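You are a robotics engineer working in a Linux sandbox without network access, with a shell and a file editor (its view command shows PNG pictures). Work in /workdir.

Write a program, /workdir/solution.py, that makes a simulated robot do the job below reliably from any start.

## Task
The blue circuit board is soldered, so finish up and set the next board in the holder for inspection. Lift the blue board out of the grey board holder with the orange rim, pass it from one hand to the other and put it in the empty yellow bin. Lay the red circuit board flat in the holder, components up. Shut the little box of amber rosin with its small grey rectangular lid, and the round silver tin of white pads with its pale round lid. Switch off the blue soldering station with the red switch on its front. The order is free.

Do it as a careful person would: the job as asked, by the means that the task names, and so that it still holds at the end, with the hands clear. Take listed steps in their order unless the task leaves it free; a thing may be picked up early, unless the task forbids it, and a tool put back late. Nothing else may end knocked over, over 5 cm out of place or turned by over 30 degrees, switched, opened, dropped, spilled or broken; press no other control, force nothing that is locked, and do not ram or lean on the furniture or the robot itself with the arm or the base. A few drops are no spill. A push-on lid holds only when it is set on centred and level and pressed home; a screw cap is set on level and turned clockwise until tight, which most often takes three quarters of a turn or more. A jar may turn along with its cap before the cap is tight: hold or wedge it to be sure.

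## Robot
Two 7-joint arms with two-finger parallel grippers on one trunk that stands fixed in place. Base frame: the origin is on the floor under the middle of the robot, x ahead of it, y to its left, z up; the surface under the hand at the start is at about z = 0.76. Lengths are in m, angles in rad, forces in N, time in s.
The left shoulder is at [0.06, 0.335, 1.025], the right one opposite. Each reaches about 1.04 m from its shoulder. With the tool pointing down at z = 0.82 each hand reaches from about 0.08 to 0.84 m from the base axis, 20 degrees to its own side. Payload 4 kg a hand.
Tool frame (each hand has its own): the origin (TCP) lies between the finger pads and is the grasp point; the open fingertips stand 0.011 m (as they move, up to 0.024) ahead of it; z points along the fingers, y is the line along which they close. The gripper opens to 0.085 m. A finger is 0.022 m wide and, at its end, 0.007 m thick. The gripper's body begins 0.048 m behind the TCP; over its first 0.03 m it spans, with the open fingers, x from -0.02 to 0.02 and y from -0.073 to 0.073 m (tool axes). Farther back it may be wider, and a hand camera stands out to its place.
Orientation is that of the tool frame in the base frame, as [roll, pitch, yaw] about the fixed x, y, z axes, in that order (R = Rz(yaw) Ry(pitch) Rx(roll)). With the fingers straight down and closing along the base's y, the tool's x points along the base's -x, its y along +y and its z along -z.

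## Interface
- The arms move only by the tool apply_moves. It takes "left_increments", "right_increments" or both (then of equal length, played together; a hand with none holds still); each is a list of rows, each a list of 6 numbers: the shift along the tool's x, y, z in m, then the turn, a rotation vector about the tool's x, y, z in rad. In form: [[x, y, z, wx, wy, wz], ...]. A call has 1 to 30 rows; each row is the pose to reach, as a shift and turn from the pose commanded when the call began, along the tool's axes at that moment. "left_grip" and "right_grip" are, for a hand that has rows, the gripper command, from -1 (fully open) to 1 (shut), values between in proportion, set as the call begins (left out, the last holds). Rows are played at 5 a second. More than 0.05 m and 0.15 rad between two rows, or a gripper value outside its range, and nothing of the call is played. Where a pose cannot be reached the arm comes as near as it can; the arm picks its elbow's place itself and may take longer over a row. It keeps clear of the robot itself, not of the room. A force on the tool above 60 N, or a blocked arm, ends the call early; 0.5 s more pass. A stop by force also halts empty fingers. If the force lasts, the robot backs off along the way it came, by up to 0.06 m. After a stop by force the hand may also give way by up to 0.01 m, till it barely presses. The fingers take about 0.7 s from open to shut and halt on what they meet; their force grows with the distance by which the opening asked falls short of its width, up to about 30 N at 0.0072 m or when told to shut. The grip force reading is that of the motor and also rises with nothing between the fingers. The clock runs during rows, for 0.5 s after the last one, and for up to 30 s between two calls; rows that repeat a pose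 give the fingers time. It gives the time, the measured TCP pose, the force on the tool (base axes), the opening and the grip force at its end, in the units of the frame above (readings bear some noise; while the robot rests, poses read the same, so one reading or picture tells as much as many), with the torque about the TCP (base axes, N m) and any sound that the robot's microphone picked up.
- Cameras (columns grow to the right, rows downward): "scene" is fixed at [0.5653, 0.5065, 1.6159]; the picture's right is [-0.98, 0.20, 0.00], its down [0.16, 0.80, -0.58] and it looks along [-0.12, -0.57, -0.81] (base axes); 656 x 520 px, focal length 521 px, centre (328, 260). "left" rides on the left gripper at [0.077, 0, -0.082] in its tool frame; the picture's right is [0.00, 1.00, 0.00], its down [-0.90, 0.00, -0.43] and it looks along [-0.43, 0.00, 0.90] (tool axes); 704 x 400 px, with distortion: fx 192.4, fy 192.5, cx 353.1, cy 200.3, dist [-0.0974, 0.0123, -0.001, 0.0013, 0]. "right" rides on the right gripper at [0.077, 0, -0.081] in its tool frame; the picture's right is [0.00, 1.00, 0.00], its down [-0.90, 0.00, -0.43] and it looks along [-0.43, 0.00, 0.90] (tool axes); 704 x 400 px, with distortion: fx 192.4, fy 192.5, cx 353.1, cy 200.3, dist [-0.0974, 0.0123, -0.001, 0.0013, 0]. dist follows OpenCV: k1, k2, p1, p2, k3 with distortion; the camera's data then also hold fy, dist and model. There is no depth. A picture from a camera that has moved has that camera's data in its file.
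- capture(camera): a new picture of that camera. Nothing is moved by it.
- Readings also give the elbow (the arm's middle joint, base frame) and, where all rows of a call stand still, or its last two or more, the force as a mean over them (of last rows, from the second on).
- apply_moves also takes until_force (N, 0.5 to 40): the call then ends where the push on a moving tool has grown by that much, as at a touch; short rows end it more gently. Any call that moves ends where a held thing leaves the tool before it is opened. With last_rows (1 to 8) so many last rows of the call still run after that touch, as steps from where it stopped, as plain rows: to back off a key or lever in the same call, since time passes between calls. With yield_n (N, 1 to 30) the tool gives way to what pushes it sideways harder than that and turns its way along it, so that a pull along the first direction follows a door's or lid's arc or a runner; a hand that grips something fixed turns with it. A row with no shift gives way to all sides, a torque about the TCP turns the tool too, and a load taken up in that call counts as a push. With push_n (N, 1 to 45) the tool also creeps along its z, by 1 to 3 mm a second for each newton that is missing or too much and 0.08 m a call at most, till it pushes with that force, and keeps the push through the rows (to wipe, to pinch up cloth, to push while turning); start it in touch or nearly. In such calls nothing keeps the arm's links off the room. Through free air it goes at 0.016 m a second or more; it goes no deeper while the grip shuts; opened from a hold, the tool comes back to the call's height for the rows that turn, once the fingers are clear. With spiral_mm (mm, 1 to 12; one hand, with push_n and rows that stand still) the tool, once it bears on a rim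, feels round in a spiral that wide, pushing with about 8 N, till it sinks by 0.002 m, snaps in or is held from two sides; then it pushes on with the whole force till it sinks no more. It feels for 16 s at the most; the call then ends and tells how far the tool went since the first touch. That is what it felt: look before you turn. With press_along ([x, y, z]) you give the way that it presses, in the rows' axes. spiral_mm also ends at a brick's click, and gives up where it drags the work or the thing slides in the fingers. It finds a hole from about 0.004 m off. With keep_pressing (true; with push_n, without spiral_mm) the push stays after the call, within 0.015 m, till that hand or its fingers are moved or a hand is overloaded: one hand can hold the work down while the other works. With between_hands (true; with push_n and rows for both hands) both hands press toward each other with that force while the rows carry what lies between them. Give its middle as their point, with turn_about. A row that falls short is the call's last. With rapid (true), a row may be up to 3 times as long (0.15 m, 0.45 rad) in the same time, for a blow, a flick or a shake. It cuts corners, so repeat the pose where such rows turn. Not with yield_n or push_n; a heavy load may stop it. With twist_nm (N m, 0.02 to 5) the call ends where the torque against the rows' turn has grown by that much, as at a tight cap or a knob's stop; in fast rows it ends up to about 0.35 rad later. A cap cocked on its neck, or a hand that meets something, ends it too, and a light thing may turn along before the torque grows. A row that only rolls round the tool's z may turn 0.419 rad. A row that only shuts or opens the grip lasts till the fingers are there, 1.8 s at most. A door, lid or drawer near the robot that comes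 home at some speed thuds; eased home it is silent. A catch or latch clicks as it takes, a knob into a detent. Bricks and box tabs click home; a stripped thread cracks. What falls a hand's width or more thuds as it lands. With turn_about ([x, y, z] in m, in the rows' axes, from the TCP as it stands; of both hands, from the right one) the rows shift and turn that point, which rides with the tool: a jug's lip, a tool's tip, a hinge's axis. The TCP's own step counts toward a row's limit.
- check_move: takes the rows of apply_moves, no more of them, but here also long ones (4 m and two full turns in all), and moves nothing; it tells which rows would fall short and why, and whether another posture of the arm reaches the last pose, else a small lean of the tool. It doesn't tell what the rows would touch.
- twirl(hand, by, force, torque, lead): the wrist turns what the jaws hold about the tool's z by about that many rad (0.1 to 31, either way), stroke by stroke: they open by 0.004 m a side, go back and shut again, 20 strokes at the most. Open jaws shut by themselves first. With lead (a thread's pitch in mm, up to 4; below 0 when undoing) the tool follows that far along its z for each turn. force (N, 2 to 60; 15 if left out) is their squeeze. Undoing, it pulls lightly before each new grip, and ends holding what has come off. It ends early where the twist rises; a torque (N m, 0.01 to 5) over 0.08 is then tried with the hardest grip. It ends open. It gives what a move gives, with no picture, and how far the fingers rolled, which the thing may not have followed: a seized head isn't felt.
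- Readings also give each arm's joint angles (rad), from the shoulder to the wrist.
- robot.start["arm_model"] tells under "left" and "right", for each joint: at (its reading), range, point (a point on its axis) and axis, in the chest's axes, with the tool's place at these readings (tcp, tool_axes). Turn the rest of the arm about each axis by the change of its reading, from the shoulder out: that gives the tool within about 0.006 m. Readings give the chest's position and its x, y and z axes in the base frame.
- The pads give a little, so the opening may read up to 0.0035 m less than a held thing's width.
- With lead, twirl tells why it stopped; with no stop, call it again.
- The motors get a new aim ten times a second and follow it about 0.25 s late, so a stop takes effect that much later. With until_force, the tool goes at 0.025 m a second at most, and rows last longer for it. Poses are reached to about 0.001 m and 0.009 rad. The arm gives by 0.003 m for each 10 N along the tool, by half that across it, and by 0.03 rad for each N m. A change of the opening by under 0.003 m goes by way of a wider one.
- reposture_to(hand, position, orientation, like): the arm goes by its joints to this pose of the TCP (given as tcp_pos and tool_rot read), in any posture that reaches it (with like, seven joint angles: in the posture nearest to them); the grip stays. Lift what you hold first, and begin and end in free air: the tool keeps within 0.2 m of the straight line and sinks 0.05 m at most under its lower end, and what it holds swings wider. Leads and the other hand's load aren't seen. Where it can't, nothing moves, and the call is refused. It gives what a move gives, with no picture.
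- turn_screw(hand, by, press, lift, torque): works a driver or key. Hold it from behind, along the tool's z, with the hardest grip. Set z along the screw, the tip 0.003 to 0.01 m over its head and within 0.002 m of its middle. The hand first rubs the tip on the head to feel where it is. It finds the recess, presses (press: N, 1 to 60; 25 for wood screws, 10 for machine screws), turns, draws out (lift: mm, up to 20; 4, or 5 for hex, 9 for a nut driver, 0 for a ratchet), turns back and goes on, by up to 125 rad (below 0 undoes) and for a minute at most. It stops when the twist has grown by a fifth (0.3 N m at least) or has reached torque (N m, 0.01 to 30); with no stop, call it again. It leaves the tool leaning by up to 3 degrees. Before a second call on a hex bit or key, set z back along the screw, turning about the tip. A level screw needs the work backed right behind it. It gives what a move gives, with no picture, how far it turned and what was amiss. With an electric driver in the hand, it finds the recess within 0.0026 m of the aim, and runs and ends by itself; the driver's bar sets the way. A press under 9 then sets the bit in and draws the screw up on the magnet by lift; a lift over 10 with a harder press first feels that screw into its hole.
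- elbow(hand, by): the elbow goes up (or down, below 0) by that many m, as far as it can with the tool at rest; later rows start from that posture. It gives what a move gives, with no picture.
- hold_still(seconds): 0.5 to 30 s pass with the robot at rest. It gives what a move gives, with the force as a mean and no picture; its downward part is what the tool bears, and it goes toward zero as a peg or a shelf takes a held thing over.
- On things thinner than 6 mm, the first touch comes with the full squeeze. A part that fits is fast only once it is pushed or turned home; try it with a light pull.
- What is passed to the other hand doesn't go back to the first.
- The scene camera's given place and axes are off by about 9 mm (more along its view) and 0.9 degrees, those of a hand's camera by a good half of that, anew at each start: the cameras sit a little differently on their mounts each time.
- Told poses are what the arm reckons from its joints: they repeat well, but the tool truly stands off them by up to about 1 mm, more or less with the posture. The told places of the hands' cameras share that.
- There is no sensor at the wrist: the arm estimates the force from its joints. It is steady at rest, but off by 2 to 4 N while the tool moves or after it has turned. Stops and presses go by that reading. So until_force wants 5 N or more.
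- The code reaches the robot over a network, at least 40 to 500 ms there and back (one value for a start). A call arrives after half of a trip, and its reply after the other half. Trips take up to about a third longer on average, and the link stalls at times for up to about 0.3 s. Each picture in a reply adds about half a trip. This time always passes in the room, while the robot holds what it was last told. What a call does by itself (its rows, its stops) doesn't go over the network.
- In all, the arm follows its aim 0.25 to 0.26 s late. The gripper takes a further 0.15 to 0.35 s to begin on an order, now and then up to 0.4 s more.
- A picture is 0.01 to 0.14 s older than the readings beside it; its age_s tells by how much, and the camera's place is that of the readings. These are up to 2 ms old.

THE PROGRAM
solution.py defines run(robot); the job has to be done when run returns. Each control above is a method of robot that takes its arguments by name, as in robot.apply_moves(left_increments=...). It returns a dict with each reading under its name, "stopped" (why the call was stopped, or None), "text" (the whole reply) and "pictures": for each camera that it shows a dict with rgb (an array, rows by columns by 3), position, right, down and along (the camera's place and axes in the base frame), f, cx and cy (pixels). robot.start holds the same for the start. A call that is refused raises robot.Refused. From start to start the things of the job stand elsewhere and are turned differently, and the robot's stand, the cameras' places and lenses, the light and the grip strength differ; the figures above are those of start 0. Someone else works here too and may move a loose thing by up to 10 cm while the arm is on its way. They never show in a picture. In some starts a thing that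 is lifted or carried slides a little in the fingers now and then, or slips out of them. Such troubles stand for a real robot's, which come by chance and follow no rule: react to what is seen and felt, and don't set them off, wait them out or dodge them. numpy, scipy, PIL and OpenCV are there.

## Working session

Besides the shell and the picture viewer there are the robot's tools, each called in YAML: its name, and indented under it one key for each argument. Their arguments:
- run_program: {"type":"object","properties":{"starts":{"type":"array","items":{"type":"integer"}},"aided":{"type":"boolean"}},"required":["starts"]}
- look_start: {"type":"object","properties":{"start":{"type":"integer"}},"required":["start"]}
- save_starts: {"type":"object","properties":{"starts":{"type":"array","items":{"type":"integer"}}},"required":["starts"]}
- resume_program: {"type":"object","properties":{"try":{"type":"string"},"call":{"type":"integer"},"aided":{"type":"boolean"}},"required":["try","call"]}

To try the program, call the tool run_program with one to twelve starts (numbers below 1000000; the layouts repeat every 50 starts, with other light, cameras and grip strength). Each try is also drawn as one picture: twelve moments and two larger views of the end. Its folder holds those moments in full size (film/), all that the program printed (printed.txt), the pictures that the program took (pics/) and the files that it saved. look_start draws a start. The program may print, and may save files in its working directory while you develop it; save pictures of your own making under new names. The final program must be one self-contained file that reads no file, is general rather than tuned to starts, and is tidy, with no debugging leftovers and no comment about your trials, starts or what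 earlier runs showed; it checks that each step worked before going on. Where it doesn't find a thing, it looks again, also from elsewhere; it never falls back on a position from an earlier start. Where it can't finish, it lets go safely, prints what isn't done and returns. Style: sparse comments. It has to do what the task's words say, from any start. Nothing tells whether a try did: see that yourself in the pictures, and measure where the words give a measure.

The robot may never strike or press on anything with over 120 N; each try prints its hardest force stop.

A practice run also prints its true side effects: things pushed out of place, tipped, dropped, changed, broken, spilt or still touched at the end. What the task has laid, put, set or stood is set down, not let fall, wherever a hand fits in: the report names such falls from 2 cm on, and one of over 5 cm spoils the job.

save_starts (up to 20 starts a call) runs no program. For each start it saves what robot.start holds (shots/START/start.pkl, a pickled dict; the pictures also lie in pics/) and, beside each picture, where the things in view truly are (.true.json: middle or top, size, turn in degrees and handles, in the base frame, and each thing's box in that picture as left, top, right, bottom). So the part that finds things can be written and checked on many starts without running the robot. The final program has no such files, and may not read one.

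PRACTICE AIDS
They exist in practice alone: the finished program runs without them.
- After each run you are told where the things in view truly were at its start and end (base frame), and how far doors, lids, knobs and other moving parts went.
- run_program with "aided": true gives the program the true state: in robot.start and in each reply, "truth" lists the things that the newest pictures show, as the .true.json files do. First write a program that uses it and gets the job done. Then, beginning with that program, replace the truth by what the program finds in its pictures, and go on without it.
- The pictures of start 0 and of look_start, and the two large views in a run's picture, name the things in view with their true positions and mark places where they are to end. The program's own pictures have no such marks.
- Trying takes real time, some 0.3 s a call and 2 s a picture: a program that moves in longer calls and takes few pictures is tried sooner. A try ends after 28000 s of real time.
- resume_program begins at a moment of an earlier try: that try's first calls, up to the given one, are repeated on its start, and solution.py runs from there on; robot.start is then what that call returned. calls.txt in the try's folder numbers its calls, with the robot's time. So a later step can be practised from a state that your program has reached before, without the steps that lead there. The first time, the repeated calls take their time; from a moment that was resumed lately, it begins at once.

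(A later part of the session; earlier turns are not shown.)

View /workdir/v/a.png

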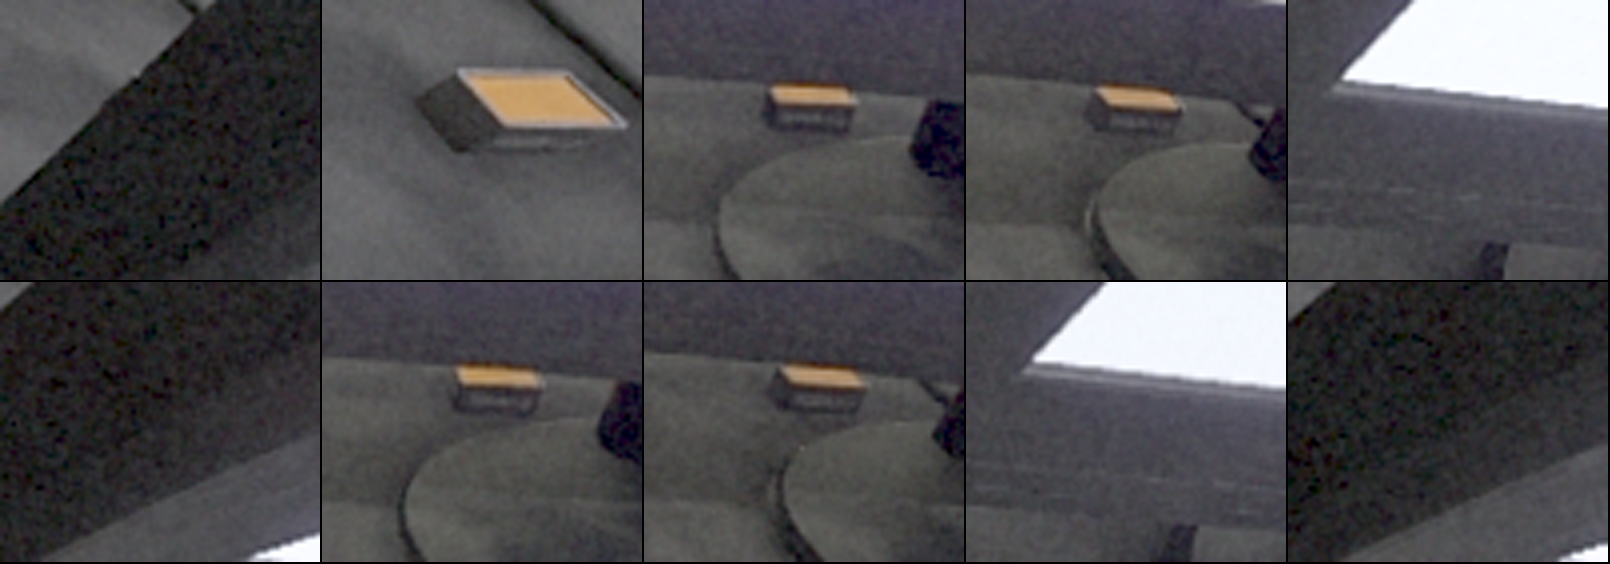

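```bash
cd /workdir && wc -l src/*.py && cat src/a_geometry.py src/b_hand.py
```

```text
   84 src/a_geometry.py
  204 src/b_hand.py
  107 src/c_camera.py
  240 src/d_things.py
  274 src/e_bench.py
  247 src/f_fetch.py
  298 src/g_job.py
 1454 total
"""Finish up at the soldering bench: swap the boards, shut both containers, switch the station off.

Poses are 4x4 frames in the base frame. A thing's frame lies in the middle of its underside.
"""
import functools
import itertools

import cv2
import numpy as np
from scipy import ndimage
from scipy.optimize import least_squares
from scipy.spatial.transform import Rotation

TABLE = 0.76
PI = np.pi
FLIP = np.diag([-1.0, 1.0, -1.0, 1.0])
norm, inv = np.linalg.norm, np.linalg.inv


class Setback(Exception):
    """A step did not go as planned; it may be tried again after a new look."""


# ---------------------------------------------------------------- geometry

def shift(x=0.0, y=0.0, z=0.0):
    frame = np.eye(4)
    frame[:3, 3] = x, y, z
    return frame


def turn(x=0.0, y=0.0, z=0.0):
    frame = np.eye(4)
    frame[:3, :3] = cv2.Rodrigues(np.array([x, y, z], float))[0]
    return frame


def nudge(six):
    return shift(*six[:3]) @ turn(*six[3:])


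def six_of(frame):
    return np.r_[frame[:3, 3], Rotation.from_matrix(frame[:3, :3]).as_rotvec()]


def at(frame, points=(0.0, 0.0, 0.0)):
    return np.asarray(points) @ frame[:3, :3].T + frame[:3, 3]


def wrap(angle):
    return (angle + PI) % (2 * PI) - PI


def bearing(vector):
    return np.arctan2(vector[1], vector[0])


def yaw_of(frame):
    return bearing(frame[:, 0])


def tilt_of(frame):
    return np.arccos(np.clip(frame[2, 2], -1, 1))


def down(position, yaw, tilt=0.0, roll=0.0):
    """Fingers down, the camera behind them as seen along yaw; tilt > 0 lowers the camera."""
    return shift(*position) @ turn(z=yaw) @ turn(x=roll) @ turn(y=-tilt) @ FLIP


def at_height(frame, z):
    return shift(z=z - frame[2, 3]) @ frame


def backed(frame, distance):
    """A leaning tool's pose, drawn back level."""
    return shift(*at(turn(z=bearing(frame[:, 2])), (-distance, 0, 0))) @ frame


def tip(width):
    """How far the fingertips stand ahead of the TCP at this opening."""
    return 0.0111 + 0.955 * (np.sqrt(0.0571 ** 2 - (width / 2 - 0.0049) ** 2) - 0.043)


# ---------------------------------------------------------------- arms

def finger_points(width, side):
    """Cross-sections of one finger in the tool frame, from its tip to its knuckle."""
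    knuckle = 0.063 - 0.38 * width
    levels = [(0.011, 0.007, tip(width)), (0.011, 0.013, tip(width) - 0.02), (0.0135, 0.027, tip(width) - 0.045),
              (0.02, knuckle, -0.05), (0.02, knuckle, -0.07)]
    return np.array([[(x, side * (width / 2 + y), z) for x in (-half, half) for y in (0, thick)]
                     for half, thick, z in levels])


@functools.lru_cache(64)
def hand_points(width):
    """Points on the whole hand in the tool frame: fingers, wrist, camera and its mount."""
    fingers = [np.linspace(a, b, 4).reshape(-1, 3) for side in (-1, 1)
               for levels in [finger_points(width, side)] for a, b in zip(levels, levels[1:])]
    wrist = [(0.046 * np.cos(a), 0.046 * np.sin(a), -z) for a in np.arange(12) * PI / 6 for z in np.arange(0.08, 0.36, 0.025)]
    blocks = [(x, side * y, -z) for side in (-1, 0, 1) for x, y, z in
              [(-0.055, 0.016, 0.075), (-0.055, 0.016, 0.115), (0.062, 0.015, 0.086), (0.089, 0.015, 0.074),
               (0.097, 0.015, 0.088), (0.105, 0.015, 0.104), (0.085, 0.046, 0.135), (0.085, 0.046, 0.165)]]
    return np.vstack([*fingers, wrist, blocks])


class Chain:
    """Kinematics of one arm."""

    def __init__(self, model, chest):
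        self.home = np.array(model["at"])
        self.low = np.array(model["range"])[:, 0] + 0.15
        self.high = np.array(model["range"])[:, 1] - (0.15, 0.15, 0.15, 0.05, 0.15, 0.15, 0.15)
        self.points = at(chest, model["point"])
        self.axes = np.array(model["axis"]) @ chest[:3, :3].T
        self.tool = chest @ shift(*model["tcp"])
        self.tool[:3, :3] = Rotation.from_matrix(chest[:3, :3] @ np.array(model["tool_axes"]).T).as_matrix()
        self.shoulder = self.points[1]

    def forward(self, angles):
        moved, points, axes = np.eye(4), [], []
        for point, axis, angle in zip(self.points, self.axes, angles - self.home):
            points.append(at(moved, point))
            axes.append(moved[:3, :3] @ axis)
            moved = moved @ turn(*axis * angle)
            moved[:3, 3] += points[-1] - at(moved, point)
        return moved @ self.tool, np.array(points), np.array(axes)

    def heading(self, frame):
        return bearing(at(frame, (0, 0, -0.31)) - self.shoulder)

    def split(self, frame):
        """A tool pose as position, lean and yaw, the yaw unwound as the last joint's range asks."""
        x, y, z, w = Rotation.from_matrix((frame @ FLIP)[:3, :3]).as_quat()
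        heading = self.heading(frame)
        yaw = heading + (2 * np.arctan2(z, w) - heading) % (2 * PI)
        return np.r_[at(frame), six_of(frame @ FLIP @ turn(z=-yaw))[3:5], yaw]

    def solve(self, frame):
        """Joint angles with the elbow up and the forearm untwisted, or None if the pose is out of easy reach."""
        heading, side = self.heading(frame), self.axes[0, 2]
        roll = (self.split(frame)[5] - heading - PI) * self.axes[6, 2]
        angles = np.array([heading * side, 0.7, 0.0, 1.2, 0.0, 1.0, roll])
        for _ in range(40):
            tool, points, axes = self.forward(angles)
            miss = np.r_[at(frame) - at(tool), 0.3 * six_of(frame @ inv(tool))[3:]]
            if norm(miss) < 2e-4:
                return angles
            jacobian = np.vstack([np.cross(axes, at(tool) - points).T, 0.3 * axes.T])
            jacobian[:, 4] = 0
            step = jacobian.T @ np.linalg.solve(jacobian @ jacobian.T + 1e-4 * np.eye(6), miss)
            angles = np.clip(angles + step / max(1, abs(step).max() / 0.4), self.low, self.high)
        return None

    def unwinding(self, angles, goal):
        """Postures that lead to the goal's usual one while the tool only swivels about the goal's place."""
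        for posture in np.linspace(angles, self.solve(goal), 7)[1:]:
            for _ in range(8):
                tool, points, axes = self.forward(posture)
                step = np.linalg.pinv(np.cross(axes, at(tool) - points).T) @ at(goal - tool)
                posture = np.clip(posture + step, self.low, self.high)
            yield posture


class Hand:
    def __init__(self, robot, side, readings):
        self.robot, self.side, self.readings = robot, side, readings
        chest = shift(*readings["chest position"])
        chest[:3, :3] = np.array(readings["chest axes"]).T
        self.chain = Chain(readings["arm_model"][side], chest)
        self.aim = self.pose
        self.mount = np.zeros(6)
        self.heard = []
        self.survey = []
        self.load = self.held = self.held_width = None

    @property
    def pose(self):
        frame = shift(*self.readings[self.side + "_tcp_pos"])
        frame[:3, :3] = Rotation.from_euler("xyz", self.readings[self.side + "_tool_rot"]).as_matrix()
        return frame

    @property
    def width(self):
        return self.readings[self.side + "_width"]

    @property
    def angles(self):
        return np.array(self.readings[self.side + "_joint angles"])

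    @property
    def load_points(self):
        return at(self.held, self.load.hull) if self.load else np.zeros((0, 3))

    def call(self, control, **arguments):
        try:
            reply = getattr(self.robot, control)(**arguments)
        except self.robot.Refused as refusal:
            raise Setback(f"{control} was refused: {refusal}") from refusal
        self.readings.update(reply)
        self.heard += [line for line in reply["text"].splitlines() if line.startswith("heard")]
        return reply

    def play(self, frames, opening=None, **options):
        """Run through the poses, one a row. Returns why the robot stopped early, or None."""
        if opening is not None:
            options[self.side + "_grip"] = float(np.clip(1 - 2 * opening / 0.085, -1, 1))
        for first in range(0, len(frames), 30):
            part = frames[first:first + 30]
            options[self.side + "_increments"] = [six_of(inv(self.aim) @ frame).tolist() for frame in part]
            stopped = self.call("apply_moves", **options)["stopped"]
            self.aim = part[-1] if not stopped and self.is_at(part[-1], 0.002) else self.pose
            if stopped or self.aim is not part[-1]:
                return stopped
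        return None

    def is_at(self, frame, within):
        miss = six_of(inv(frame) @ self.pose)
        return norm(miss[:3]) < within and norm(miss[3:]) < 12 * within

    def line(self, goal, step, swing=0.13, begin=None):
        begin, end = self.chain.split(self.aim if begin is None else begin), self.chain.split(goal)
        wound = self.chain.heading(self.aim) + PI + self.angles[6] * self.chain.axes[6, 2]
        begin[5] = wound + wrap(begin[5] - wound)
        rows = int(max(norm((end - begin)[:3]) / step, norm((end - begin)[3:]) / swing)) + 1
        return [shift(*p[:3]) @ turn(*p[3:5]) @ turn(z=p[5]) @ FLIP for p in np.linspace(begin, end, rows + 1)[1:]]

    def move(self, goal, step=0.03, opening=None, swing=0.13):
        stopped = self.play(self.line(goal, step, swing) + [goal], opening)
        if not stopped and not self.is_at(goal, 0.002):
            stopped = self.play(self.line(goal, step) + [goal])
        if stopped or not self.is_at(goal, 0.004):
            raise Setback(f"the {self.side} hand did not arrive ({stopped or 'out of reach'})")

    def settle(self, goal):
        """Move there, then cancel what the joints' friction leaves over by coming down anew."""
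        self.move(goal, 0.015)
        for _ in range(2):
            miss = (at(goal, (0, 0, 0.02)) - at(self.pose, (0, 0, 0.02)))[:2]
            if norm(miss) > 0.0005:
                self.play([shift(*miss, z) @ self.aim for z in (0.008, 0.008, 0.004, 0, 0)])

    def feel(self, goal, force=5, step=0.002):
        """Move slowly toward the goal; true if something was touched on the way."""
        return self.play(self.line(goal, step, 0.03), until_force=force) is not None

    def land(self, goal, beyond):
        """Feel down till the load bears. The force reading jumps as the arm sets off, so an early touch is tried again."""
        for force in (5, 8):
            if not self.feel(shift(z=-beyond) @ goal, force, 0.0013) or self.pose[2, 3] < goal[2, 3] + 0.002:
                break

    def grip(self, opening):
        self.play([self.aim] * 3, opening)
        return self.width

    def press(self, force):
        self.play([self.aim] * 8, push_n=force)

    def take_posture(self, goal, angles):
        try:
            stopped = self.call("reposture_to", hand=self.side, position=at(goal).tolist(), like=angles.tolist(),
                                orientation=Rotation.from_matrix(goal[:3, :3]).as_euler("xyz").tolist())["stopped"]
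        except Setback:
            return False
        self.aim = self.pose if stopped else goal
        if stopped:
            raise Setback(f"the {self.side} hand was stopped: {stopped}")
        return True

    def reposture(self, goal, stray):
        """Go by the joints to the usual posture, unless the tool would stray too far from the line."""
        angles = self.chain.solve(goal)
        if angles is None or norm(at(self.chain.forward((angles + self.angles) / 2)[0] - (goal + self.pose) / 2)) > stray:
            return False
        return self.take_posture(goal, angles)

    def swing(self, goal):
        """A long move through free air, in stretches that keep the posture from drifting."""
        for frame in self.line(goal, 0.13, 0.45):
            if not self.reposture(frame, 0.02):
                self.move(frame)

    def reaches(self, *frames):
        return all(self.chain.solve(frame) is not None for frame in frames)
```

```bash
cd /workdir && cat src/c_camera.py src/d_things.py
```

```text
# ---------------------------------------------------------------- cameras

class View:
    """One picture of a hand's camera."""

    def __init__(self, hand, picture):
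        self.hand, self.tool, self.width = hand, hand.pose, hand.width
        self.told = shift(*picture["position"])
        self.told[:3, :3] = Rotation.from_matrix(np.array([picture[k] for k in ("right", "down", "along")]).T).as_matrix()
        self.lens = np.array([[picture["f"], 0, picture["cx"]], [0, picture["fy"], picture["cy"]], [0, 0, 1]])
        self.distortion = np.array(picture["dist"], float)
        rgb = np.asarray(picture["rgb"], np.float32)
        cast = np.median((rgb / (rgb.mean(2, keepdims=True) + 1e-3))[:240:4, ::4], (0, 1))
        self.rgb = rgb / np.clip(cast, 0.8, 1.2)
        self.take_mount()

    def take_mount(self):
        self.frame = self.told @ nudge(self.hand.mount)
        self.open = np.zeros(self.rgb.shape[:2], np.float32)
        self.open[3:int(self.project(at(self.tool, (0.02, 0, -0.048)))[1]), 3:-3] = 1
        for side in (-1, 1):
            levels = finger_points(self.width, side)
            for pair in zip(levels, levels[1:]):
                self.hide(at(self.tool, np.vstack(pair)))

    def hide(self, points):
        hull = cv2.convexHull(np.round(self.project(points)).astype(np.int32))
        cv2.fillConvexPoly(self.open, hull, 0)
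        cv2.polylines(self.open, [hull], True, 0, 5)

    def project(self, points):
        x, y, z = np.moveaxis(at(inv(self.frame), points), -1, 0)
        z = np.maximum(z, np.hypot(x, y) / 3.2 + 1e-9)
        x, y = x / z, y / z
        k1, k2, p1, p2, k3 = self.distortion
        r = x * x + y * y
        gain = 1 + r * (k1 + r * (k2 + r * k3))
        bent = np.stack([x * gain + 2 * p1 * x * y + p2 * (r + 2 * x * x),
                         y * gain + 2 * p2 * x * y + p1 * (r + 2 * y * y)], -1)
        return bent * np.diag(self.lens)[:2] + self.lens[:2, 2]

    def detail(self, points):
        sight = points - at(self.frame)
        return (abs(sight[..., 2]) + 0.01) / norm(sight, axis=-1) ** 3

    def rays(self, pixels):
        """Unit rays in the camera's frame."""
        flat = cv2.undistortPointsIter(np.array(pixels, float).reshape(-1, 1, 2), self.lens, self.distortion,
                                       None, None, (3, 60, 1e-9)).reshape(-1, 2)
        rays = np.c_[flat, np.ones(len(flat))]
        return rays / norm(rays, axis=1, keepdims=True)


def sample(image, pixels):
    return cv2.remap(image, pixels.astype(np.float32), None, cv2.INTER_LINEAR)


def grid(plane, half, cell):
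    x, y = (np.arange(-round(h / cell), round(h / cell) + 1) * cell for h in np.broadcast_to(half, 2))
    return at(plane, np.stack(np.broadcast_arrays(x[:, None], y, 0.0), -1))


def fuse(views, points, feature):
    """A feature of the colours at these points, as a mean in which near and square-on views count most."""
    total = weights = 0
    for view in views:
        pixels = view.project(points)
        weight = sample(view.open, pixels) * view.detail(points) ** 1.5
        total, weights = total + feature(sample(view.rgb, pixels)) * weight, weights + weight
    return (total / np.where(weights > 0, weights, np.nan)).astype(np.float32)


def calibrate(views):
    """How the camera truly sits on its mount, from bench features seen in several views."""
    sift, features, pairs = cv2.SIFT_create(contrastThreshold=0.02), [], []
    for view in views:
        eye = view.frame
        cell = (eye[2, 3] - TABLE) / 250
        points = grid(shift(*at(eye, (0, 0, 200 * cell))[:2], TABLE + 0.005), 350 * cell, cell)
        pixels = view.project(points)
        top = np.clip(sample(view.rgb.mean(2), pixels), 0, 255).astype(np.uint8)
        keys, codes = sift.detectAndCompute(top, sample(cv2.erode(view.open, np.ones((25, 25))), pixels).astype(np.uint8))
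        if len(keys) > 10:
            places = points[0, 0] + np.array([(key.pt[1] - 0.25, key.pt[0] - 0.25, 0) for key in keys]) * cell
            features.append((view.told, places, view.rays(view.project(places)), codes))
    for index, (eye, places, rays, codes) in enumerate(features):
        for eye2, places2, rays2, codes2 in features[:index]:
            same = np.array([(a.queryIdx, a.trainIdx) for a, b in cv2.BFMatcher().knnMatch(codes, codes2, k=2)
                             if a.distance < 0.7 * b.distance and norm(places[a.queryIdx] - places2[a.trainIdx]) < 0.03])
            if len(same) > 5 and norm(at(eye) - at(eye2)) > 0.03:
                pairs.append((eye, rays[same[:, 0]], eye2, rays2[same[:, 1]]))

    def misses(mount):
        out = [mount[:3] * 60, mount[3:] * 30]
        for eye, rays, eye2, rays2 in pairs:
            eye, eye2 = eye @ nudge(mount), eye2 @ nudge(mount)
            a, b, base = rays @ eye[:3, :3].T, rays2 @ eye2[:3, :3].T, at(eye2) - at(eye)
            out.append(200 * np.cross(a, b) @ base / np.hypot(norm(np.cross(base, a), axis=1), norm(np.cross(base, b), axis=1)))
        return np.concatenate(out)

    rough = least_squares(misses, np.zeros(6), loss="soft_l1", x_scale=0.01)
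    fine = least_squares(misses, rough.x, loss="cauchy", f_scale=0.3, x_scale=0.01)
    if (abs(fine.fun) < 0.6).sum() < 100:
        raise Setback("the camera's mount could not be measured")
    return fine.x


# ---------------------------------------------------------------- things

class Thing:
    """A rectangle or disc of one colour, `top` above the thing's underside.

    hue is (degrees, spread), or None for what is merely paler than the bench. Where the sides
    have that colour too, it reaches down to the height `skirt`. The thing counts as seen when
    the share `sure` of its outline matches; of each side, the middle share `straight` is used.
    """

    def __init__(self, name, size, top, hue=None, skirt=None, body=None, sure=0.8, straight=(0.8, 0.8)):
        self.name, self.top, self.hue, self.sure, self.straight = name, top, hue, sure, straight
        self.round = np.isscalar(size)
        self.half = np.broadcast_to(size, 2) / 2
        self.skirt = top if skirt is None else skirt
        self.body = np.array(body or (*2 * self.half, top))
        self.hull = self.outline(32)[0] * 1.1

    def outline(self, count):
        """Points on the edge and their outward normals."""
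        if self.round:
            angles = np.arange(count) * 2 * PI / count
            normals = np.c_[np.cos(angles), np.sin(angles), np.zeros(count)]
            return normals * self.half[0], normals
        along = np.tile(np.linspace(-1, 1, count // 4), 4)[:, None] * (*self.straight, 0)
        normals = np.repeat([(1.0, 0, 0), (0, 1, 0), (-1, 0, 0), (0, -1, 0)], count // 4, axis=0)
        return (normals + along * normals[:, [1, 0, 2]]) * (*self.half, 0), normals

    def strength(self, rgb):
        if self.hue is None:
            return rgb.min(-1)
        hue, saturation, value = cv2.split(cv2.cvtColor(rgb, cv2.COLOR_RGB2HSV))
        off = abs((hue - self.hue[0] + 180) % 360 - 180)
        return np.clip(2.5 - 2 * off / self.hue[1], 0, 1) * saturation * value

    def strength_in_glare(self, rgb):
        return self.strength(rgb) + (0 if self.hue is None else np.maximum(rgb.min(-1) - 140, 0))

    def likeness(self, rgb):
        if self.hue is None:
            return 2.5 * np.log(self.strength(rgb) + 8)
        return np.clip((self.strength(rgb) / (rgb.max(-1) + 15) - 0.12) / 0.25, 0, 1)

    def distance(self, pose, points):
        local = at(inv(pose @ shift(z=self.body[2] / 2)), points)
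        beyond = abs(local) - self.body / 2
        if self.round:
            beyond = np.stack([(norm(local[..., :2] / self.body[:2], axis=-1) - 0.5) * self.body[0], beyond[..., 2]], -1)
        return norm(np.maximum(beyond, 0), axis=-1) + np.minimum(beyond.max(-1), 0)


class Binned(Thing):
    """A thing that may lie on the bin's yellow, which would eat into its own colour at the edge."""

    def strength_in_glare(self, rgb):
        return super().strength_in_glare(rgb) - BIN.strength(rgb)


class Faceted(Thing):
    """A thing with faces in deep shade: its edge is where the colour ends, however dark."""

    def strength_in_glare(self, rgb):
        return 100 * self.strength(rgb) / (rgb.max(-1) + 30)


BLUE = Binned("blue board", (0.076, 0.046), 0.0016, (212, 22), sure=0.6)
RED = Thing("red board", (0.0693, 0.0525), 0.0016, (358, 18), sure=0.55)
HOLDER = Thing("board holder", (0.0922, 0.0617), 0.020, (27, 12), skirt=0.017, body=(0.11, 0.08, 0.026), sure=0.65)
BIN = Thing("yellow bin", (0.18, 0.125), 0.06, (49, 13), skirt=0.0, sure=0.7)
TIN = Thing("tin", 0.0591, 0.022, body=(0.063, 0.063, 0.026), sure=0.6)
TIN_LID = Thing("tin lid", 0.0625, 0.003, sure=0.7)
ROSIN = Thing("rosin box", (0.031, 0.0139), 0.0125, (28, 18), body=(0.034, 0.017, 0.013))
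ROSIN_LID = Thing("rosin lid", (0.0337, 0.0168), 0.004)
STATION = Thing("soldering station", (0.135, 0.112), 0.09, (208, 22), skirt=0.002, body=(0.17, 0.115, 0.095), sure=0.5)
SWITCH = Thing("red switch", (0.021, 0.0125), 0.004, (0, 20), sure=0.6)
MONITOR = Thing("monitor", (0.024, 0.452), 0.28)
FOOT = Thing("monitor's foot", 0.162, 0.0105, body=(0.162, 0.214, 0.0105))
NECK = Thing("monitor's neck", (0.024, 0.058), 0.19)
ASHTRAY = Thing("ashtray", 0.083, 0.094, sure=0.5)
CARTON = Thing("carton", (0.062, 0.048), 0.018, sure=0.6)
DRIVER = Faceted("screwdriver", (0.093, 0.0175), 0.0105, (9, 12), skirt=0.0055, body=(0.092, 0.018, 0.016),
                 sure=0.55, straight=(0.66, 0.25))
DRIVER_TIP = (0.102, 0.0, 0.008)
DRIVER.hull = np.array([(x, radius * np.cos(a), 0.008 + radius * np.sin(a)) for x in np.linspace(-0.042, 0.102, 13)
                        for radius in [np.interp(x, (0.033, 0.052), (0.009, 0.002))] for a in np.arange(6) * PI / 3])

BED = 0.014
BIN_FLOOR = 0.004


def scan(views, thing, plane, half, count=5):
    """The likeliest poses of the thing on a plane, by how well its outline shows."""
    cell = max(0.0015, thing.half[0] / 20)
    picture = fuse(views, grid(plane @ shift(z=thing.top), half + thing.half[0] * 1.5, cell), thing.likeness)
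    picture = cv2.GaussianBlur(picture, (0, 0), 0.7)
    points, normals = thing.outline(24)
    pad = int(norm(thing.half) / cell) + 3
    padded = np.pad(picture, pad, mode="edge")

    def seen_at(offsets):
        return [padded[i:i + picture.shape[0], j:j + picture.shape[1]]
                for i, j in np.round(offsets[:, :2] / cell).astype(int) + pad]

    best, yaws = np.full(picture.shape, -9.0), np.zeros(picture.shape)
    for yaw in [0.0] if thing.round else np.arange(0, PI, 1.75 * cell / thing.half[0]):
        inner, outer = (seen_at(at(turn(z=yaw), points + side * 1.5 * cell * normals)) for side in (-1, 1))
        steps = [cv2.patchNaNs(np.minimum(a - b, 1 + 0.05 * (a - b)), 0.15) for a, b in zip(inner, outer)]
        sides = np.array([sum(steps[k:k + 3]) / 3 for k in range(0, 24, 3)])
        score = 0.7 * sides.mean(0) + 0.3 * sides.min(0)
        yaws[score > best] = yaw
        best = np.maximum(best, score)
    peaks = np.argwhere((best == ndimage.maximum_filter(best, 11)) & (best > 0.2))
    peaks = sorted(peaks, key=lambda peak: -best[tuple(peak)])[:count]
    return [plane @ shift(*(peak - np.array(picture.shape) // 2) * cell) @ turn(z=yaws[tuple(peak)]) for peak in peaks]


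def find_edges(view, thing, pose, span):
    """Outline points in view, where their edge lies in the picture, its normal, and whether there is one."""
    points, normals = thing.outline(64)
    facing = ((at(inv(pose) @ view.frame) - points) * normals).sum(1) > 0
    points[:, 2] = np.where(facing, thing.skirt, thing.top)
    pixels = view.project(at(pose, points))
    along = view.project(at(pose, points + 1e-4 * np.cross((0, 0, 1), normals))) - pixels
    along /= norm(along, axis=1, keepdims=True) + 1e-12
    outward = along[:, ::-1] * (-1, 1)
    offsets = np.arange(-span - 2, span + 2.1, 0.25)
    line = pixels[:, None] + offsets[:, None] * outward[:, None]
    profile = thing.strength_in_glare(sum(sample(view.rgb, line + k * along[:, None]) for k in (-1, 0, 1)) / 3)
    fall = profile[:, :-8] - profile[:, 8:]
    level = profile[:, :-8] + profile[:, 8:] if thing.hue is None else profile.max(1, keepdims=True)
    contrast = (fall / (level + 25))[:, 4:-4]
    window = contrast.argmax(1)[:, None] + np.arange(9)
    weights = np.take_along_axis(np.maximum(fall, 1e-3), window, 1) ** 2
    found = (weights * offsets[window + 4]).sum(1) / weights.sum(1)
    shown = sample(view.open, pixels[None])[0] > 0.99
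    return points[shown], (pixels + found[:, None] * outward)[shown], outward[shown], contrast.max(1)[shown] > 0.05


LYING = (0.02, 0.02, 0.0003, 0.001, 0.001, 0.5)
ASKEW = (0.02, 0.02, 0.004, 0.1, 0.1, 0.5)


def fit(views, thing, guess, slack=LYING, held=False):
    """Refine a pose on the thing's edges. Returns it with the share of the outline that matches.

    A held thing's pose is in the tool frame. slack tells how far each of its six ways may give.
    """
    carriers = [view.tool if held else np.eye(4) for view in views]
    change = np.zeros(6)

    def misses(six):
        return np.concatenate([((view.project(at(carrier @ guess @ nudge(six), points)) - pixels) * normals).sum(1)
                               for view, carrier, (points, pixels, normals, _) in zip(views, carriers, edges)])

    for span in (max(3, 70 * thing.half[0]), 2.5, 1.5):
        edges = [find_edges(view, thing, carrier @ guess @ nudge(change), span) for view, carrier in zip(views, carriers)]
        real = np.concatenate([edge[3] for edge in edges])
        change = least_squares(lambda six: np.r_[np.arctan(misses(six)[real] * 2 / span) * span / 2, six / slack],
                               change, x_scale=0.01, max_nfev=12).x
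    matching = real & (abs(misses(change)) < max(0.9, 25 * thing.half[0]))
    return guess @ nudge(change), matching.sum() / max(len(matching), 32)


def lid_in_fingers(view, lid, held):
    """A held lid's pose as this camera sees it: midway between the fingers, and where its ends show best.

    In the hand's shade the lid may be paler or darker than what lies behind it.
    """
    shade = np.log(view.rgb + 8)
    fingers = grid(view.tool @ shift(0.011, 0, tip(view.width) - 0.012) @ turn(y=PI / 2), (0.01, view.width / 2 + 0.013), 0.00025)
    edges = abs(ndimage.gaussian_filter1d(sample(shade, view.project(fingers)).mean((0, 2)), 2, order=1)) ** 0.5
    mirrored = np.convolve(edges - edges.mean(), edges - edges.mean())[len(edges) - 25:len(edges) + 24]
    held = shift(y=(mirrored.argmax() - 24) * 0.000125 - held[1, 3]) @ held
    points, normals = lid.outline(64)
    near, far = (side * normals @ held[0, :3] > 0.7 for side in (1, -1))
    ends = [[points[end] + (0, 0, z) + gap * normals[end] for gap in (-0.0007, 0.0007)]
            for end, z in ((far, lid.top), (near, lid.top), (near, 0))]

    def contrast(x):
        pairs = [sample(shade, view.project(at(view.tool @ shift(x) @ held, end))) for end in ends]
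        steps = [norm(np.median(inner - outer, axis=0)) for inner, outer in pairs]
        return np.log1p(np.array(steps) / 0.06) @ (2, 1, 1) - 60 * abs(x)
    return shift(max(np.arange(-40, 41) * 0.00025, key=contrast)) @ held


def best_views(views, pose, count=3):
    def worth(view):
        return view.detail(at(pose)) * sample(view.open, view.project(at(pose))[None, None])[0, 0]
    return sorted(views, key=worth)[-count:]


def search(views, thing, plane, half, slack=LYING):
    """The best pose of the thing within `half` of the plane's origin, with its matching share."""
    fits = [fit(best_views(views, guess), thing, guess, slack) for guess in scan(views, thing, plane, np.array(half))]
    ranked = [(share - 0.06 * rank, rank) for rank, (_, share) in enumerate(fits)]
    return fits[max(ranked)[1]] if fits else (None, 0.0)


def capacitor(board):
    return np.array([0.009 - board.half[0], board.half[1] - 0.008, 0.0])


def right_way_round(views, thing, pose):
    """An outline leaves a half turn open: a board's pale socket or the screwdriver's shaft settles it."""
    def paleness(spot, half):
        return fuse(best_views(views, pose), grid(spot, half, 0.001), lambda rgb: np.log(rgb[..., 1] + 8))

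    def mark(frame):
        if thing is not DRIVER:
            return np.nanmean(paleness(frame @ shift(*thing.half - 0.009, 0.005), 0.002))
        across = np.median(np.nan_to_num(paleness(frame @ shift(0.068, 0, 0.008), (0.018, 0.01)), nan=4.0), axis=0)
        return (across[4:-4] - np.maximum(across[:-8], across[8:])).max()
    return max((pose, pose @ turn(z=PI)), key=mark)


def find_monitor(views):
    """The monitor's pose from the lower edge of its lit screen, or None. Its y runs to the left end."""
    screen_height, border, best = TABLE + 0.08, 0.02, np.zeros((0, 3))
    for view in views:
        lit = cv2.morphologyEx((view.rgb.min(2) > 150).astype(np.uint8), cv2.MORPH_OPEN, np.ones((5, 5)))
        _, labels, stats, _ = cv2.connectedComponentsWithStats(lit)
        for label in np.flatnonzero(stats[:, cv2.CC_STAT_AREA] > 9000)[1:]:
            edge = cv2.findContours((labels == label).astype(np.uint8), cv2.RETR_EXTERNAL, cv2.CHAIN_APPROX_NONE)[0][0]
            rays = view.rays(edge) @ view.frame[:3, :3].T
            rays = rays[rays[:, 2] < -0.15]
            points = at(view.frame) + rays * (screen_height - view.frame[2, 3]) / rays[:, 2:]
            for a, b in zip(points[::10], points[40::10]):
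                across = np.cross(b - a, (0, 0, 1)) / (norm(b - a) + 1e-9)
                behind = (points - a) @ across * np.sign(across[0])
                if abs(across[0]) > 0.8 and (behind < -0.01).mean() < 0.05 and (abs(behind) < 0.003).sum() > len(best):
                    best = points[abs(behind) < 0.003]
    if len(best) < 80:
        return None
    yaw = -np.arctan(np.polyfit(best[:, 1], best[:, 0], 1)[0])
    line = shift(*best.mean(0)) @ turn(z=yaw)
    strip = fuse(views, grid(line @ shift(0, 0.25, 0.008), (0, 0.25), 0.001), lambda rgb: rgb.min(-1))[0]
    left_end = np.argmax(strip < strip[0] / 2) * 0.001 + border
    return line @ shift(MONITOR.half[0] - 0.0035, left_end - MONITOR.half[1], -0.03)
```

```bash
cd /workdir && cat src/e_bench.py
```

```text
# ---------------------------------------------------------------- looking, picking and carrying

SAFE = 0.89
PARK = {"left": down((0.36, 0.47, 1.02), 1.5), "right": down((0.38, -0.45, 1.02), -1.5)}
SURVEY = {
    "left": [(0.42, 0.33, 0.97, 0.5, 0), (0.42, 0.10, 0.92, 0.3, 0), (0.58, 0.12, 0.90, 0.8, 0),
             (0.42, 0.05, 0.89, 1.5, 0), (0.55, 0.18, 0.90, 2.3, 0), (0.60, 0.12, 0.90, PI, -0.9),
             (0.50, 0.10, 0.89, PI, -0.4), (0.42, 0.20, 0.94, 4.3, 0)],
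    "right": [(0.45, -0.05, 0.90, -0.2, 0), (0.60, -0.10, 0.90, -0.4, 0), (0.60, -0.28, 0.90, -0.6, 0),
              (0.56, -0.36, 0.90, -1.6, 0), (0.52, -0.20, 0.89, -2.4, 0), (0.60, -0.12, 0.89, PI, -0.9),
              (0.52, -0.25, 0.89, PI, -0.4), (0.50, 0.0, 0.90, -4.3, 0)],
}
WHOLE_BENCH = (0.6, 0.02), (0.42, 0.58)


class Bench:
    def __init__(self, robot):
        readings = dict(robot.start)
        self.left, self.right = self.hands = Hand(robot, "left", readings), Hand(robot, "right", readings)
        self.places = {}

    def rise(self, hand, z):
        if hand.pose[2, 3] < z - 0.002:
            if MONITOR in self.places and MONITOR.distance(
                    self.places[MONITOR], at(at_height(hand.aim, z), hand_points(hand.width))).min() < 0.004:
                hand.move(shift(z=0.012) @ backed(hand.aim, 0.06), 0.01)
            hand.play(hand.line(at_height(hand.aim, z), 0.03))

    def untwist(self, hand):
        """Low work lets the arm twist; set that right well clear of everything."""
        if abs(hand.angles[[2, 4]]).max() > 1.0 and not hand.load:
            self.rise(hand, SAFE)
            clear = np.r_[0.48, hand.chain.shoulder[1] / 2, 1.02]
            hand.play([shift(*way) @ hand.aim for way in np.linspace(0, clear - at(hand.aim), 15)])
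            for posture in hand.chain.unwinding(hand.angles, down(clear, PI)):
                if not hand.take_posture(hand.chain.forward(posture)[0], posture):
                    break

    def park(self, hand):
        self.untwist(hand)
        if not hand.is_at(PARK[hand.side], 0.01):
            self.rise(hand, 0.96)
            hand.swing(PARK[hand.side])
        if abs(hand.angles[[2, 4]]).max() > 0.5:
            hand.reposture(PARK[hand.side], 0.2)

    def use(self, hand):
        self.park(self.left if hand is self.right else self.right)
        return hand

    def hand_for(self, *things):
        for hand in self.hands:
            if hand.load in things:
                return hand
        spots = np.array([at(self.whereabouts(thing)) for thing in things])
        return self.use(min(self.hands, key=lambda hand: abs(norm(spots - hand.chain.shoulder, axis=1) - 0.53).max()))

    def clearance(self, frames, width, ignore=(), load=np.zeros((0, 3))):
        """The least distance between the known things and a hand at any of these poses."""
        shape = np.vstack([hand_points(width), load])
        points = np.vstack([at(frame, shape) for frame in frames])
        low, high = points.min(0), points.max(0)
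        return min([thing.distance(pose, points).min() for thing, pose in self.places.items() if thing not in ignore
                    and norm((np.clip(pose[:3, 3], low, high) - pose[:3, 3])[:2]) < norm(thing.body[:2]) / 2 + 0.03] + [0.03])

    def travel(self, hand, goal, opening=None):
        """Bring an empty hand to the goal from above."""
        self.untwist(hand)
        self.rise(hand, SAFE)
        above = at_height(goal, max(SAFE, goal[2, 3]))
        if self.clearance(hand.line(above, 0.03), hand.width) < 0.005:
            for frame in (hand.aim, above):
                hand.move(shift(x=-0.1) @ frame, 0.04)
        hand.swing(above)
        hand.move(goal, opening=opening)

    def carry(self, hand, goal, ignore=()):
        """Bring the load to the goal, no higher than it takes to clear what is in the way."""
        corners = hand.load_points
        ends = [shift(z=TABLE + 0.04 - at(frame, corners)[:, 2].min()) @ frame for frame in (hand.aim, goal)]
        for extra in np.arange(0, 0.09, 0.01):
            begin, end = (at_height(frame, max(frame[2, 3], low[2, 3] + extra)) for frame, low in zip((hand.aim, goal), ends))
            if self.clearance(hand.line(end, 0.015, begin=begin), hand.width, (hand.load, *ignore), corners) > 0.008:
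                break
        hand.move(begin)
        hand.swing(end)
        hand.move(goal)

    def look(self, hand):
        return View(hand, hand.call("capture", camera=hand.side)["pictures"][hand.side])

    def look_past_load(self, hand):
        view = self.look(hand)
        if hand.load:
            view.hide(at(view.tool, hand.load_points))
        if MONITOR in self.places:
            for y in np.linspace(-0.95, 0.95, 20):
                block = np.array(list(itertools.product((-1, 1), (y - 0.05, y + 0.05), (0, 0.04, 0.1))))
                view.hide(at(self.places[MONITOR], block * (*MONITOR.half, 1)))
        return view

    def survey(self, hand):
        """Picture the bench from many sides; the first time, also measure the camera's mount."""
        self.untwist(self.use(hand))
        self.rise(hand, SAFE)
        if not hand.load:
            hand.grip(0.085)
        views = []
        for *position, yaw, tilt in SURVEY[hand.side]:
            hand.swing(down(position, yaw, tilt))
            views.append(self.look_past_load(hand))
        if not hand.survey:
            hand.mount = calibrate(views)
            for view in views:
                view.take_mount()
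        hand.survey = views

    def in_bin(self, pose):
        return BIN in self.places and (abs(at(inv(self.places[BIN]) @ pose)[:2]) < BIN.half).all()

    def fits_in_bin(self, points):
        local = at(inv(self.places[BIN]), points)
        inside = (abs(local[:, :2]) < BIN.half - 0.011).all(1)
        return (local[:, 2] > np.where(inside, BIN_FLOOR - 1e-4, BIN.top + 0.006)).all()

    def recognise(self, views, thing, middle, half, askew=False):
        """Search the views for the thing and note its place. Returns its pose, or None."""
        levels = (BED, BIN_FLOOR * self.in_bin(shift(*middle))) if thing is BLUE else (0.0,)
        tries = [(z, LYING) for z in levels] + [(z, ASKEW) for z in (0.005, 0.014, 0.023, 0.032) if askew]
        pose, share = None, 0.0
        for z, slack in tries:
            found, matching = search(views, thing, shift(*middle, TABLE + z), half, slack)
            matching -= 0.07 * (slack is ASKEW)
            if matching > share:
                pose, share = found, matching
            if share > 0.86:
                break
        if share < thing.sure:
            return None
        if thing is DRIVER and thing in self.places:
            pose = pose @ turn(z=PI if pose[:, 0] @ self.places[thing][:, 0] < 0 else 0)
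        elif thing in (BLUE, RED, DRIVER):
            pose = right_way_round(views, thing, pose)
        self.places[thing] = pose
        return pose

    def whereabouts(self, thing):
        """Where the thing was last seen; a thing that is lost is sought all over the bench."""
        for hand in sorted(self.hands, key=lambda hand: hand.is_at(PARK[hand.side], 0.01)):
            if thing not in self.places:
                self.survey(hand)
                self.recognise(hand.survey, thing, *WHOLE_BENCH, askew=True)
        if thing not in self.places:
            raise Setback(f"the {thing.name} is nowhere to be seen")
        return self.places[thing]

    def viewpoints(self, hand, spot, yaw):
        """Two poses side by side from which the camera sees the spot, as near to this yaw as may be."""
        homeward = (hand.chain.shoulder - spot)[:2] / norm((hand.chain.shoulder - spot)[:2])
        for back in (0, 0.04, -0.04, 0.08, -0.08, 0.12, 0.17):
            for swing in (0, 0.4, -0.4, 0.9, -0.9, 1.5, -1.5, 2.3, -2.3):
                middle = down((*spot[:2] + back * homeward, SAFE), yaw + swing) @ shift(x=-0.06 if hand.load else 0)
                pair = [middle @ shift(y=-0.03), middle @ shift(y=0.03)]
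                if at(inv(middle), spot)[0] > -0.015 and self.clearance(pair, 0.085) > 0.012 and hand.reaches(*pair):
                    return pair
        raise Setback("there is no place to look from")

    def inspect(self, hand, spot, yaw=None):
        views = []
        for frame in self.viewpoints(hand, spot, hand.chain.split(hand.aim)[5] if yaw is None else yaw):
            self.travel(hand, frame, None if hand.load else 0.085)
            views.append(self.look_past_load(hand))
        return views

    def locate(self, hand, thing, yaw=None):
        """Look at the thing closely; if it is not there, look from another side, then everywhere."""
        yaw = hand.chain.split(hand.aim)[5] if yaw is None else yaw
        for _ in range(2):
            spot = at(self.whereabouts(thing))
            self.use(hand)
            for swing in (0.0, 1.6):
                views = self.inspect(hand, spot, yaw + swing)
                pose = self.recognise(views, thing, spot[:2], 0.13, askew=True)
                if pose is not None and norm((at(pose) - spot)[:2]) > 0.02:
                    views = self.inspect(hand, at(pose), yaw + swing)
                    pose = self.recognise(views, thing, at(pose)[:2], 0.03, askew=True)
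                if pose is not None:
                    return pose, views
            del self.places[thing]
        raise Setback(f"the {thing.name} could not be made out")

    def choose(self, hand, frames, width, ignore=(), extra=None):
        """Index of the reachable pose with the most room around it and the least turning to get there."""
        now = hand.chain.split(hand.aim)[5]
        costs = []
        for index, frame in enumerate(frames):
            inside = self.in_bin(frame) and self.fits_in_bin(at(frame, hand_points(width)))
            room = self.clearance([frame, at_height(frame, SAFE)], width, (*ignore, BIN) if inside else ignore)
            cost = 0.05 * abs(hand.chain.split(frame)[5] - now) + 100 * max(0.0, 0.015 - room)
            costs.append((cost + (extra[index] if extra else 0), index, room))
        for _, index, room in sorted(costs):
            if room > -0.002 and hand.reaches(frames[index], at_height(frames[index], SAFE - 0.02)):
                return index
        return None

    def pick(self, hand, thing, grips, opening, width, costs=None):
        """Take the thing by one of the grips: tool poses in its frame, for the fingers shut on it."""
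        def best_grip(pose):
            index = self.choose(hand, [pose @ grip for grip in grips], opening, (thing, HOLDER), costs)
            return None if index is None else grips[index]

        grip = best_grip(self.whereabouts(thing))
        pose, views = self.locate(hand, thing, None if grip is None else hand.chain.split(self.places[thing] @ grip)[5])
        grip = best_grip(pose)
        if grip is None:
            raise Setback(f"the {thing.name} cannot be reached")
        self.travel(hand, shift(z=0.03) @ pose @ grip, opening)
        views.append(self.look(hand))
        if fit(views[-1:], thing, pose)[1] < 0.7 * thing.sure:
            raise Setback(f"the {thing.name} is no longer where it was")
        pose = self.places[thing] = fit(views, thing, pose)[0]

        hand.settle(shift(z=0.009) @ pose @ grip)
        goal = shift(z=-0.009) @ hand.aim
        growth = tip(width) - tip(opening)
        if hand.feel(shift(z=-growth - (0.004 if thing.hue is None else 0.001)) @ goal):
            goal = at_height(goal, hand.pose[2, 3] + growth + 0.0004)
        hand.move(goal)
        if hand.pose[2, 3] > (pose @ grip)[2, 3] + 0.0025:
            raise Setback(f"the fingers met something beside the {thing.name}")
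        if abs(hand.grip(0) - width) > 0.003:
            hand.grip(opening)
            raise Setback(f"the fingers missed the {thing.name}")
        hand.load, hand.held, hand.held_width = thing, inv(hand.pose) @ pose, hand.width
        hand.move(shift(z=0.012) @ hand.aim, 0.005)

    def check_load(self, hand):
        """False if the load is gone; it is then taken to lie under the hand."""
        if hand.load and hand.width < hand.held_width - 0.004:
            pose = hand.pose @ hand.held
            self.places[hand.load] = shift(*at(pose)[:2], TABLE) @ turn(z=yaw_of(pose))
            hand.load = None
        return hand.load is not None

    def measure_load(self, hand, view):
        """Find how the load sits in the fingers now."""
        thing = hand.load
        if not self.check_load(hand):
            raise Setback(f"the {thing.name} has slipped out")
        if thing in (TIN_LID, ROSIN_LID):
            hand.held = lid_in_fingers(view, thing, hand.held)
            return
        best, best_share = hand.held, 0.0
        for angle, x in itertools.product((0, 0.1, -0.1, 0.22, -0.22), (0, 0.004, -0.004)):
            held, share = fit([view], thing, shift(x) @ turn(z=angle) @ hand.held, (0.01, 0.01, 0.0005, 0.02, 0.02, 0.5), held=True)
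            if share > best_share + 0.1:
                best, best_share = held, share
        if best_share > 0.4:
            hand.held = best

    def let_go(self, hand):
        self.places[hand.load] = hand.pose @ hand.held
        hand.load = None
        hand.grip(hand.width + 0.011)
        hand.play(hand.line(shift(z=0.03) @ hand.aim, 0.008))

    def put_back(self, hand):
        """Set the load down where it was taken from."""
        goal = self.places[hand.load] @ inv(hand.held)
        self.carry(hand, shift(z=0.015) @ goal)
        hand.land(goal, 0.035)
        self.let_go(hand)
```

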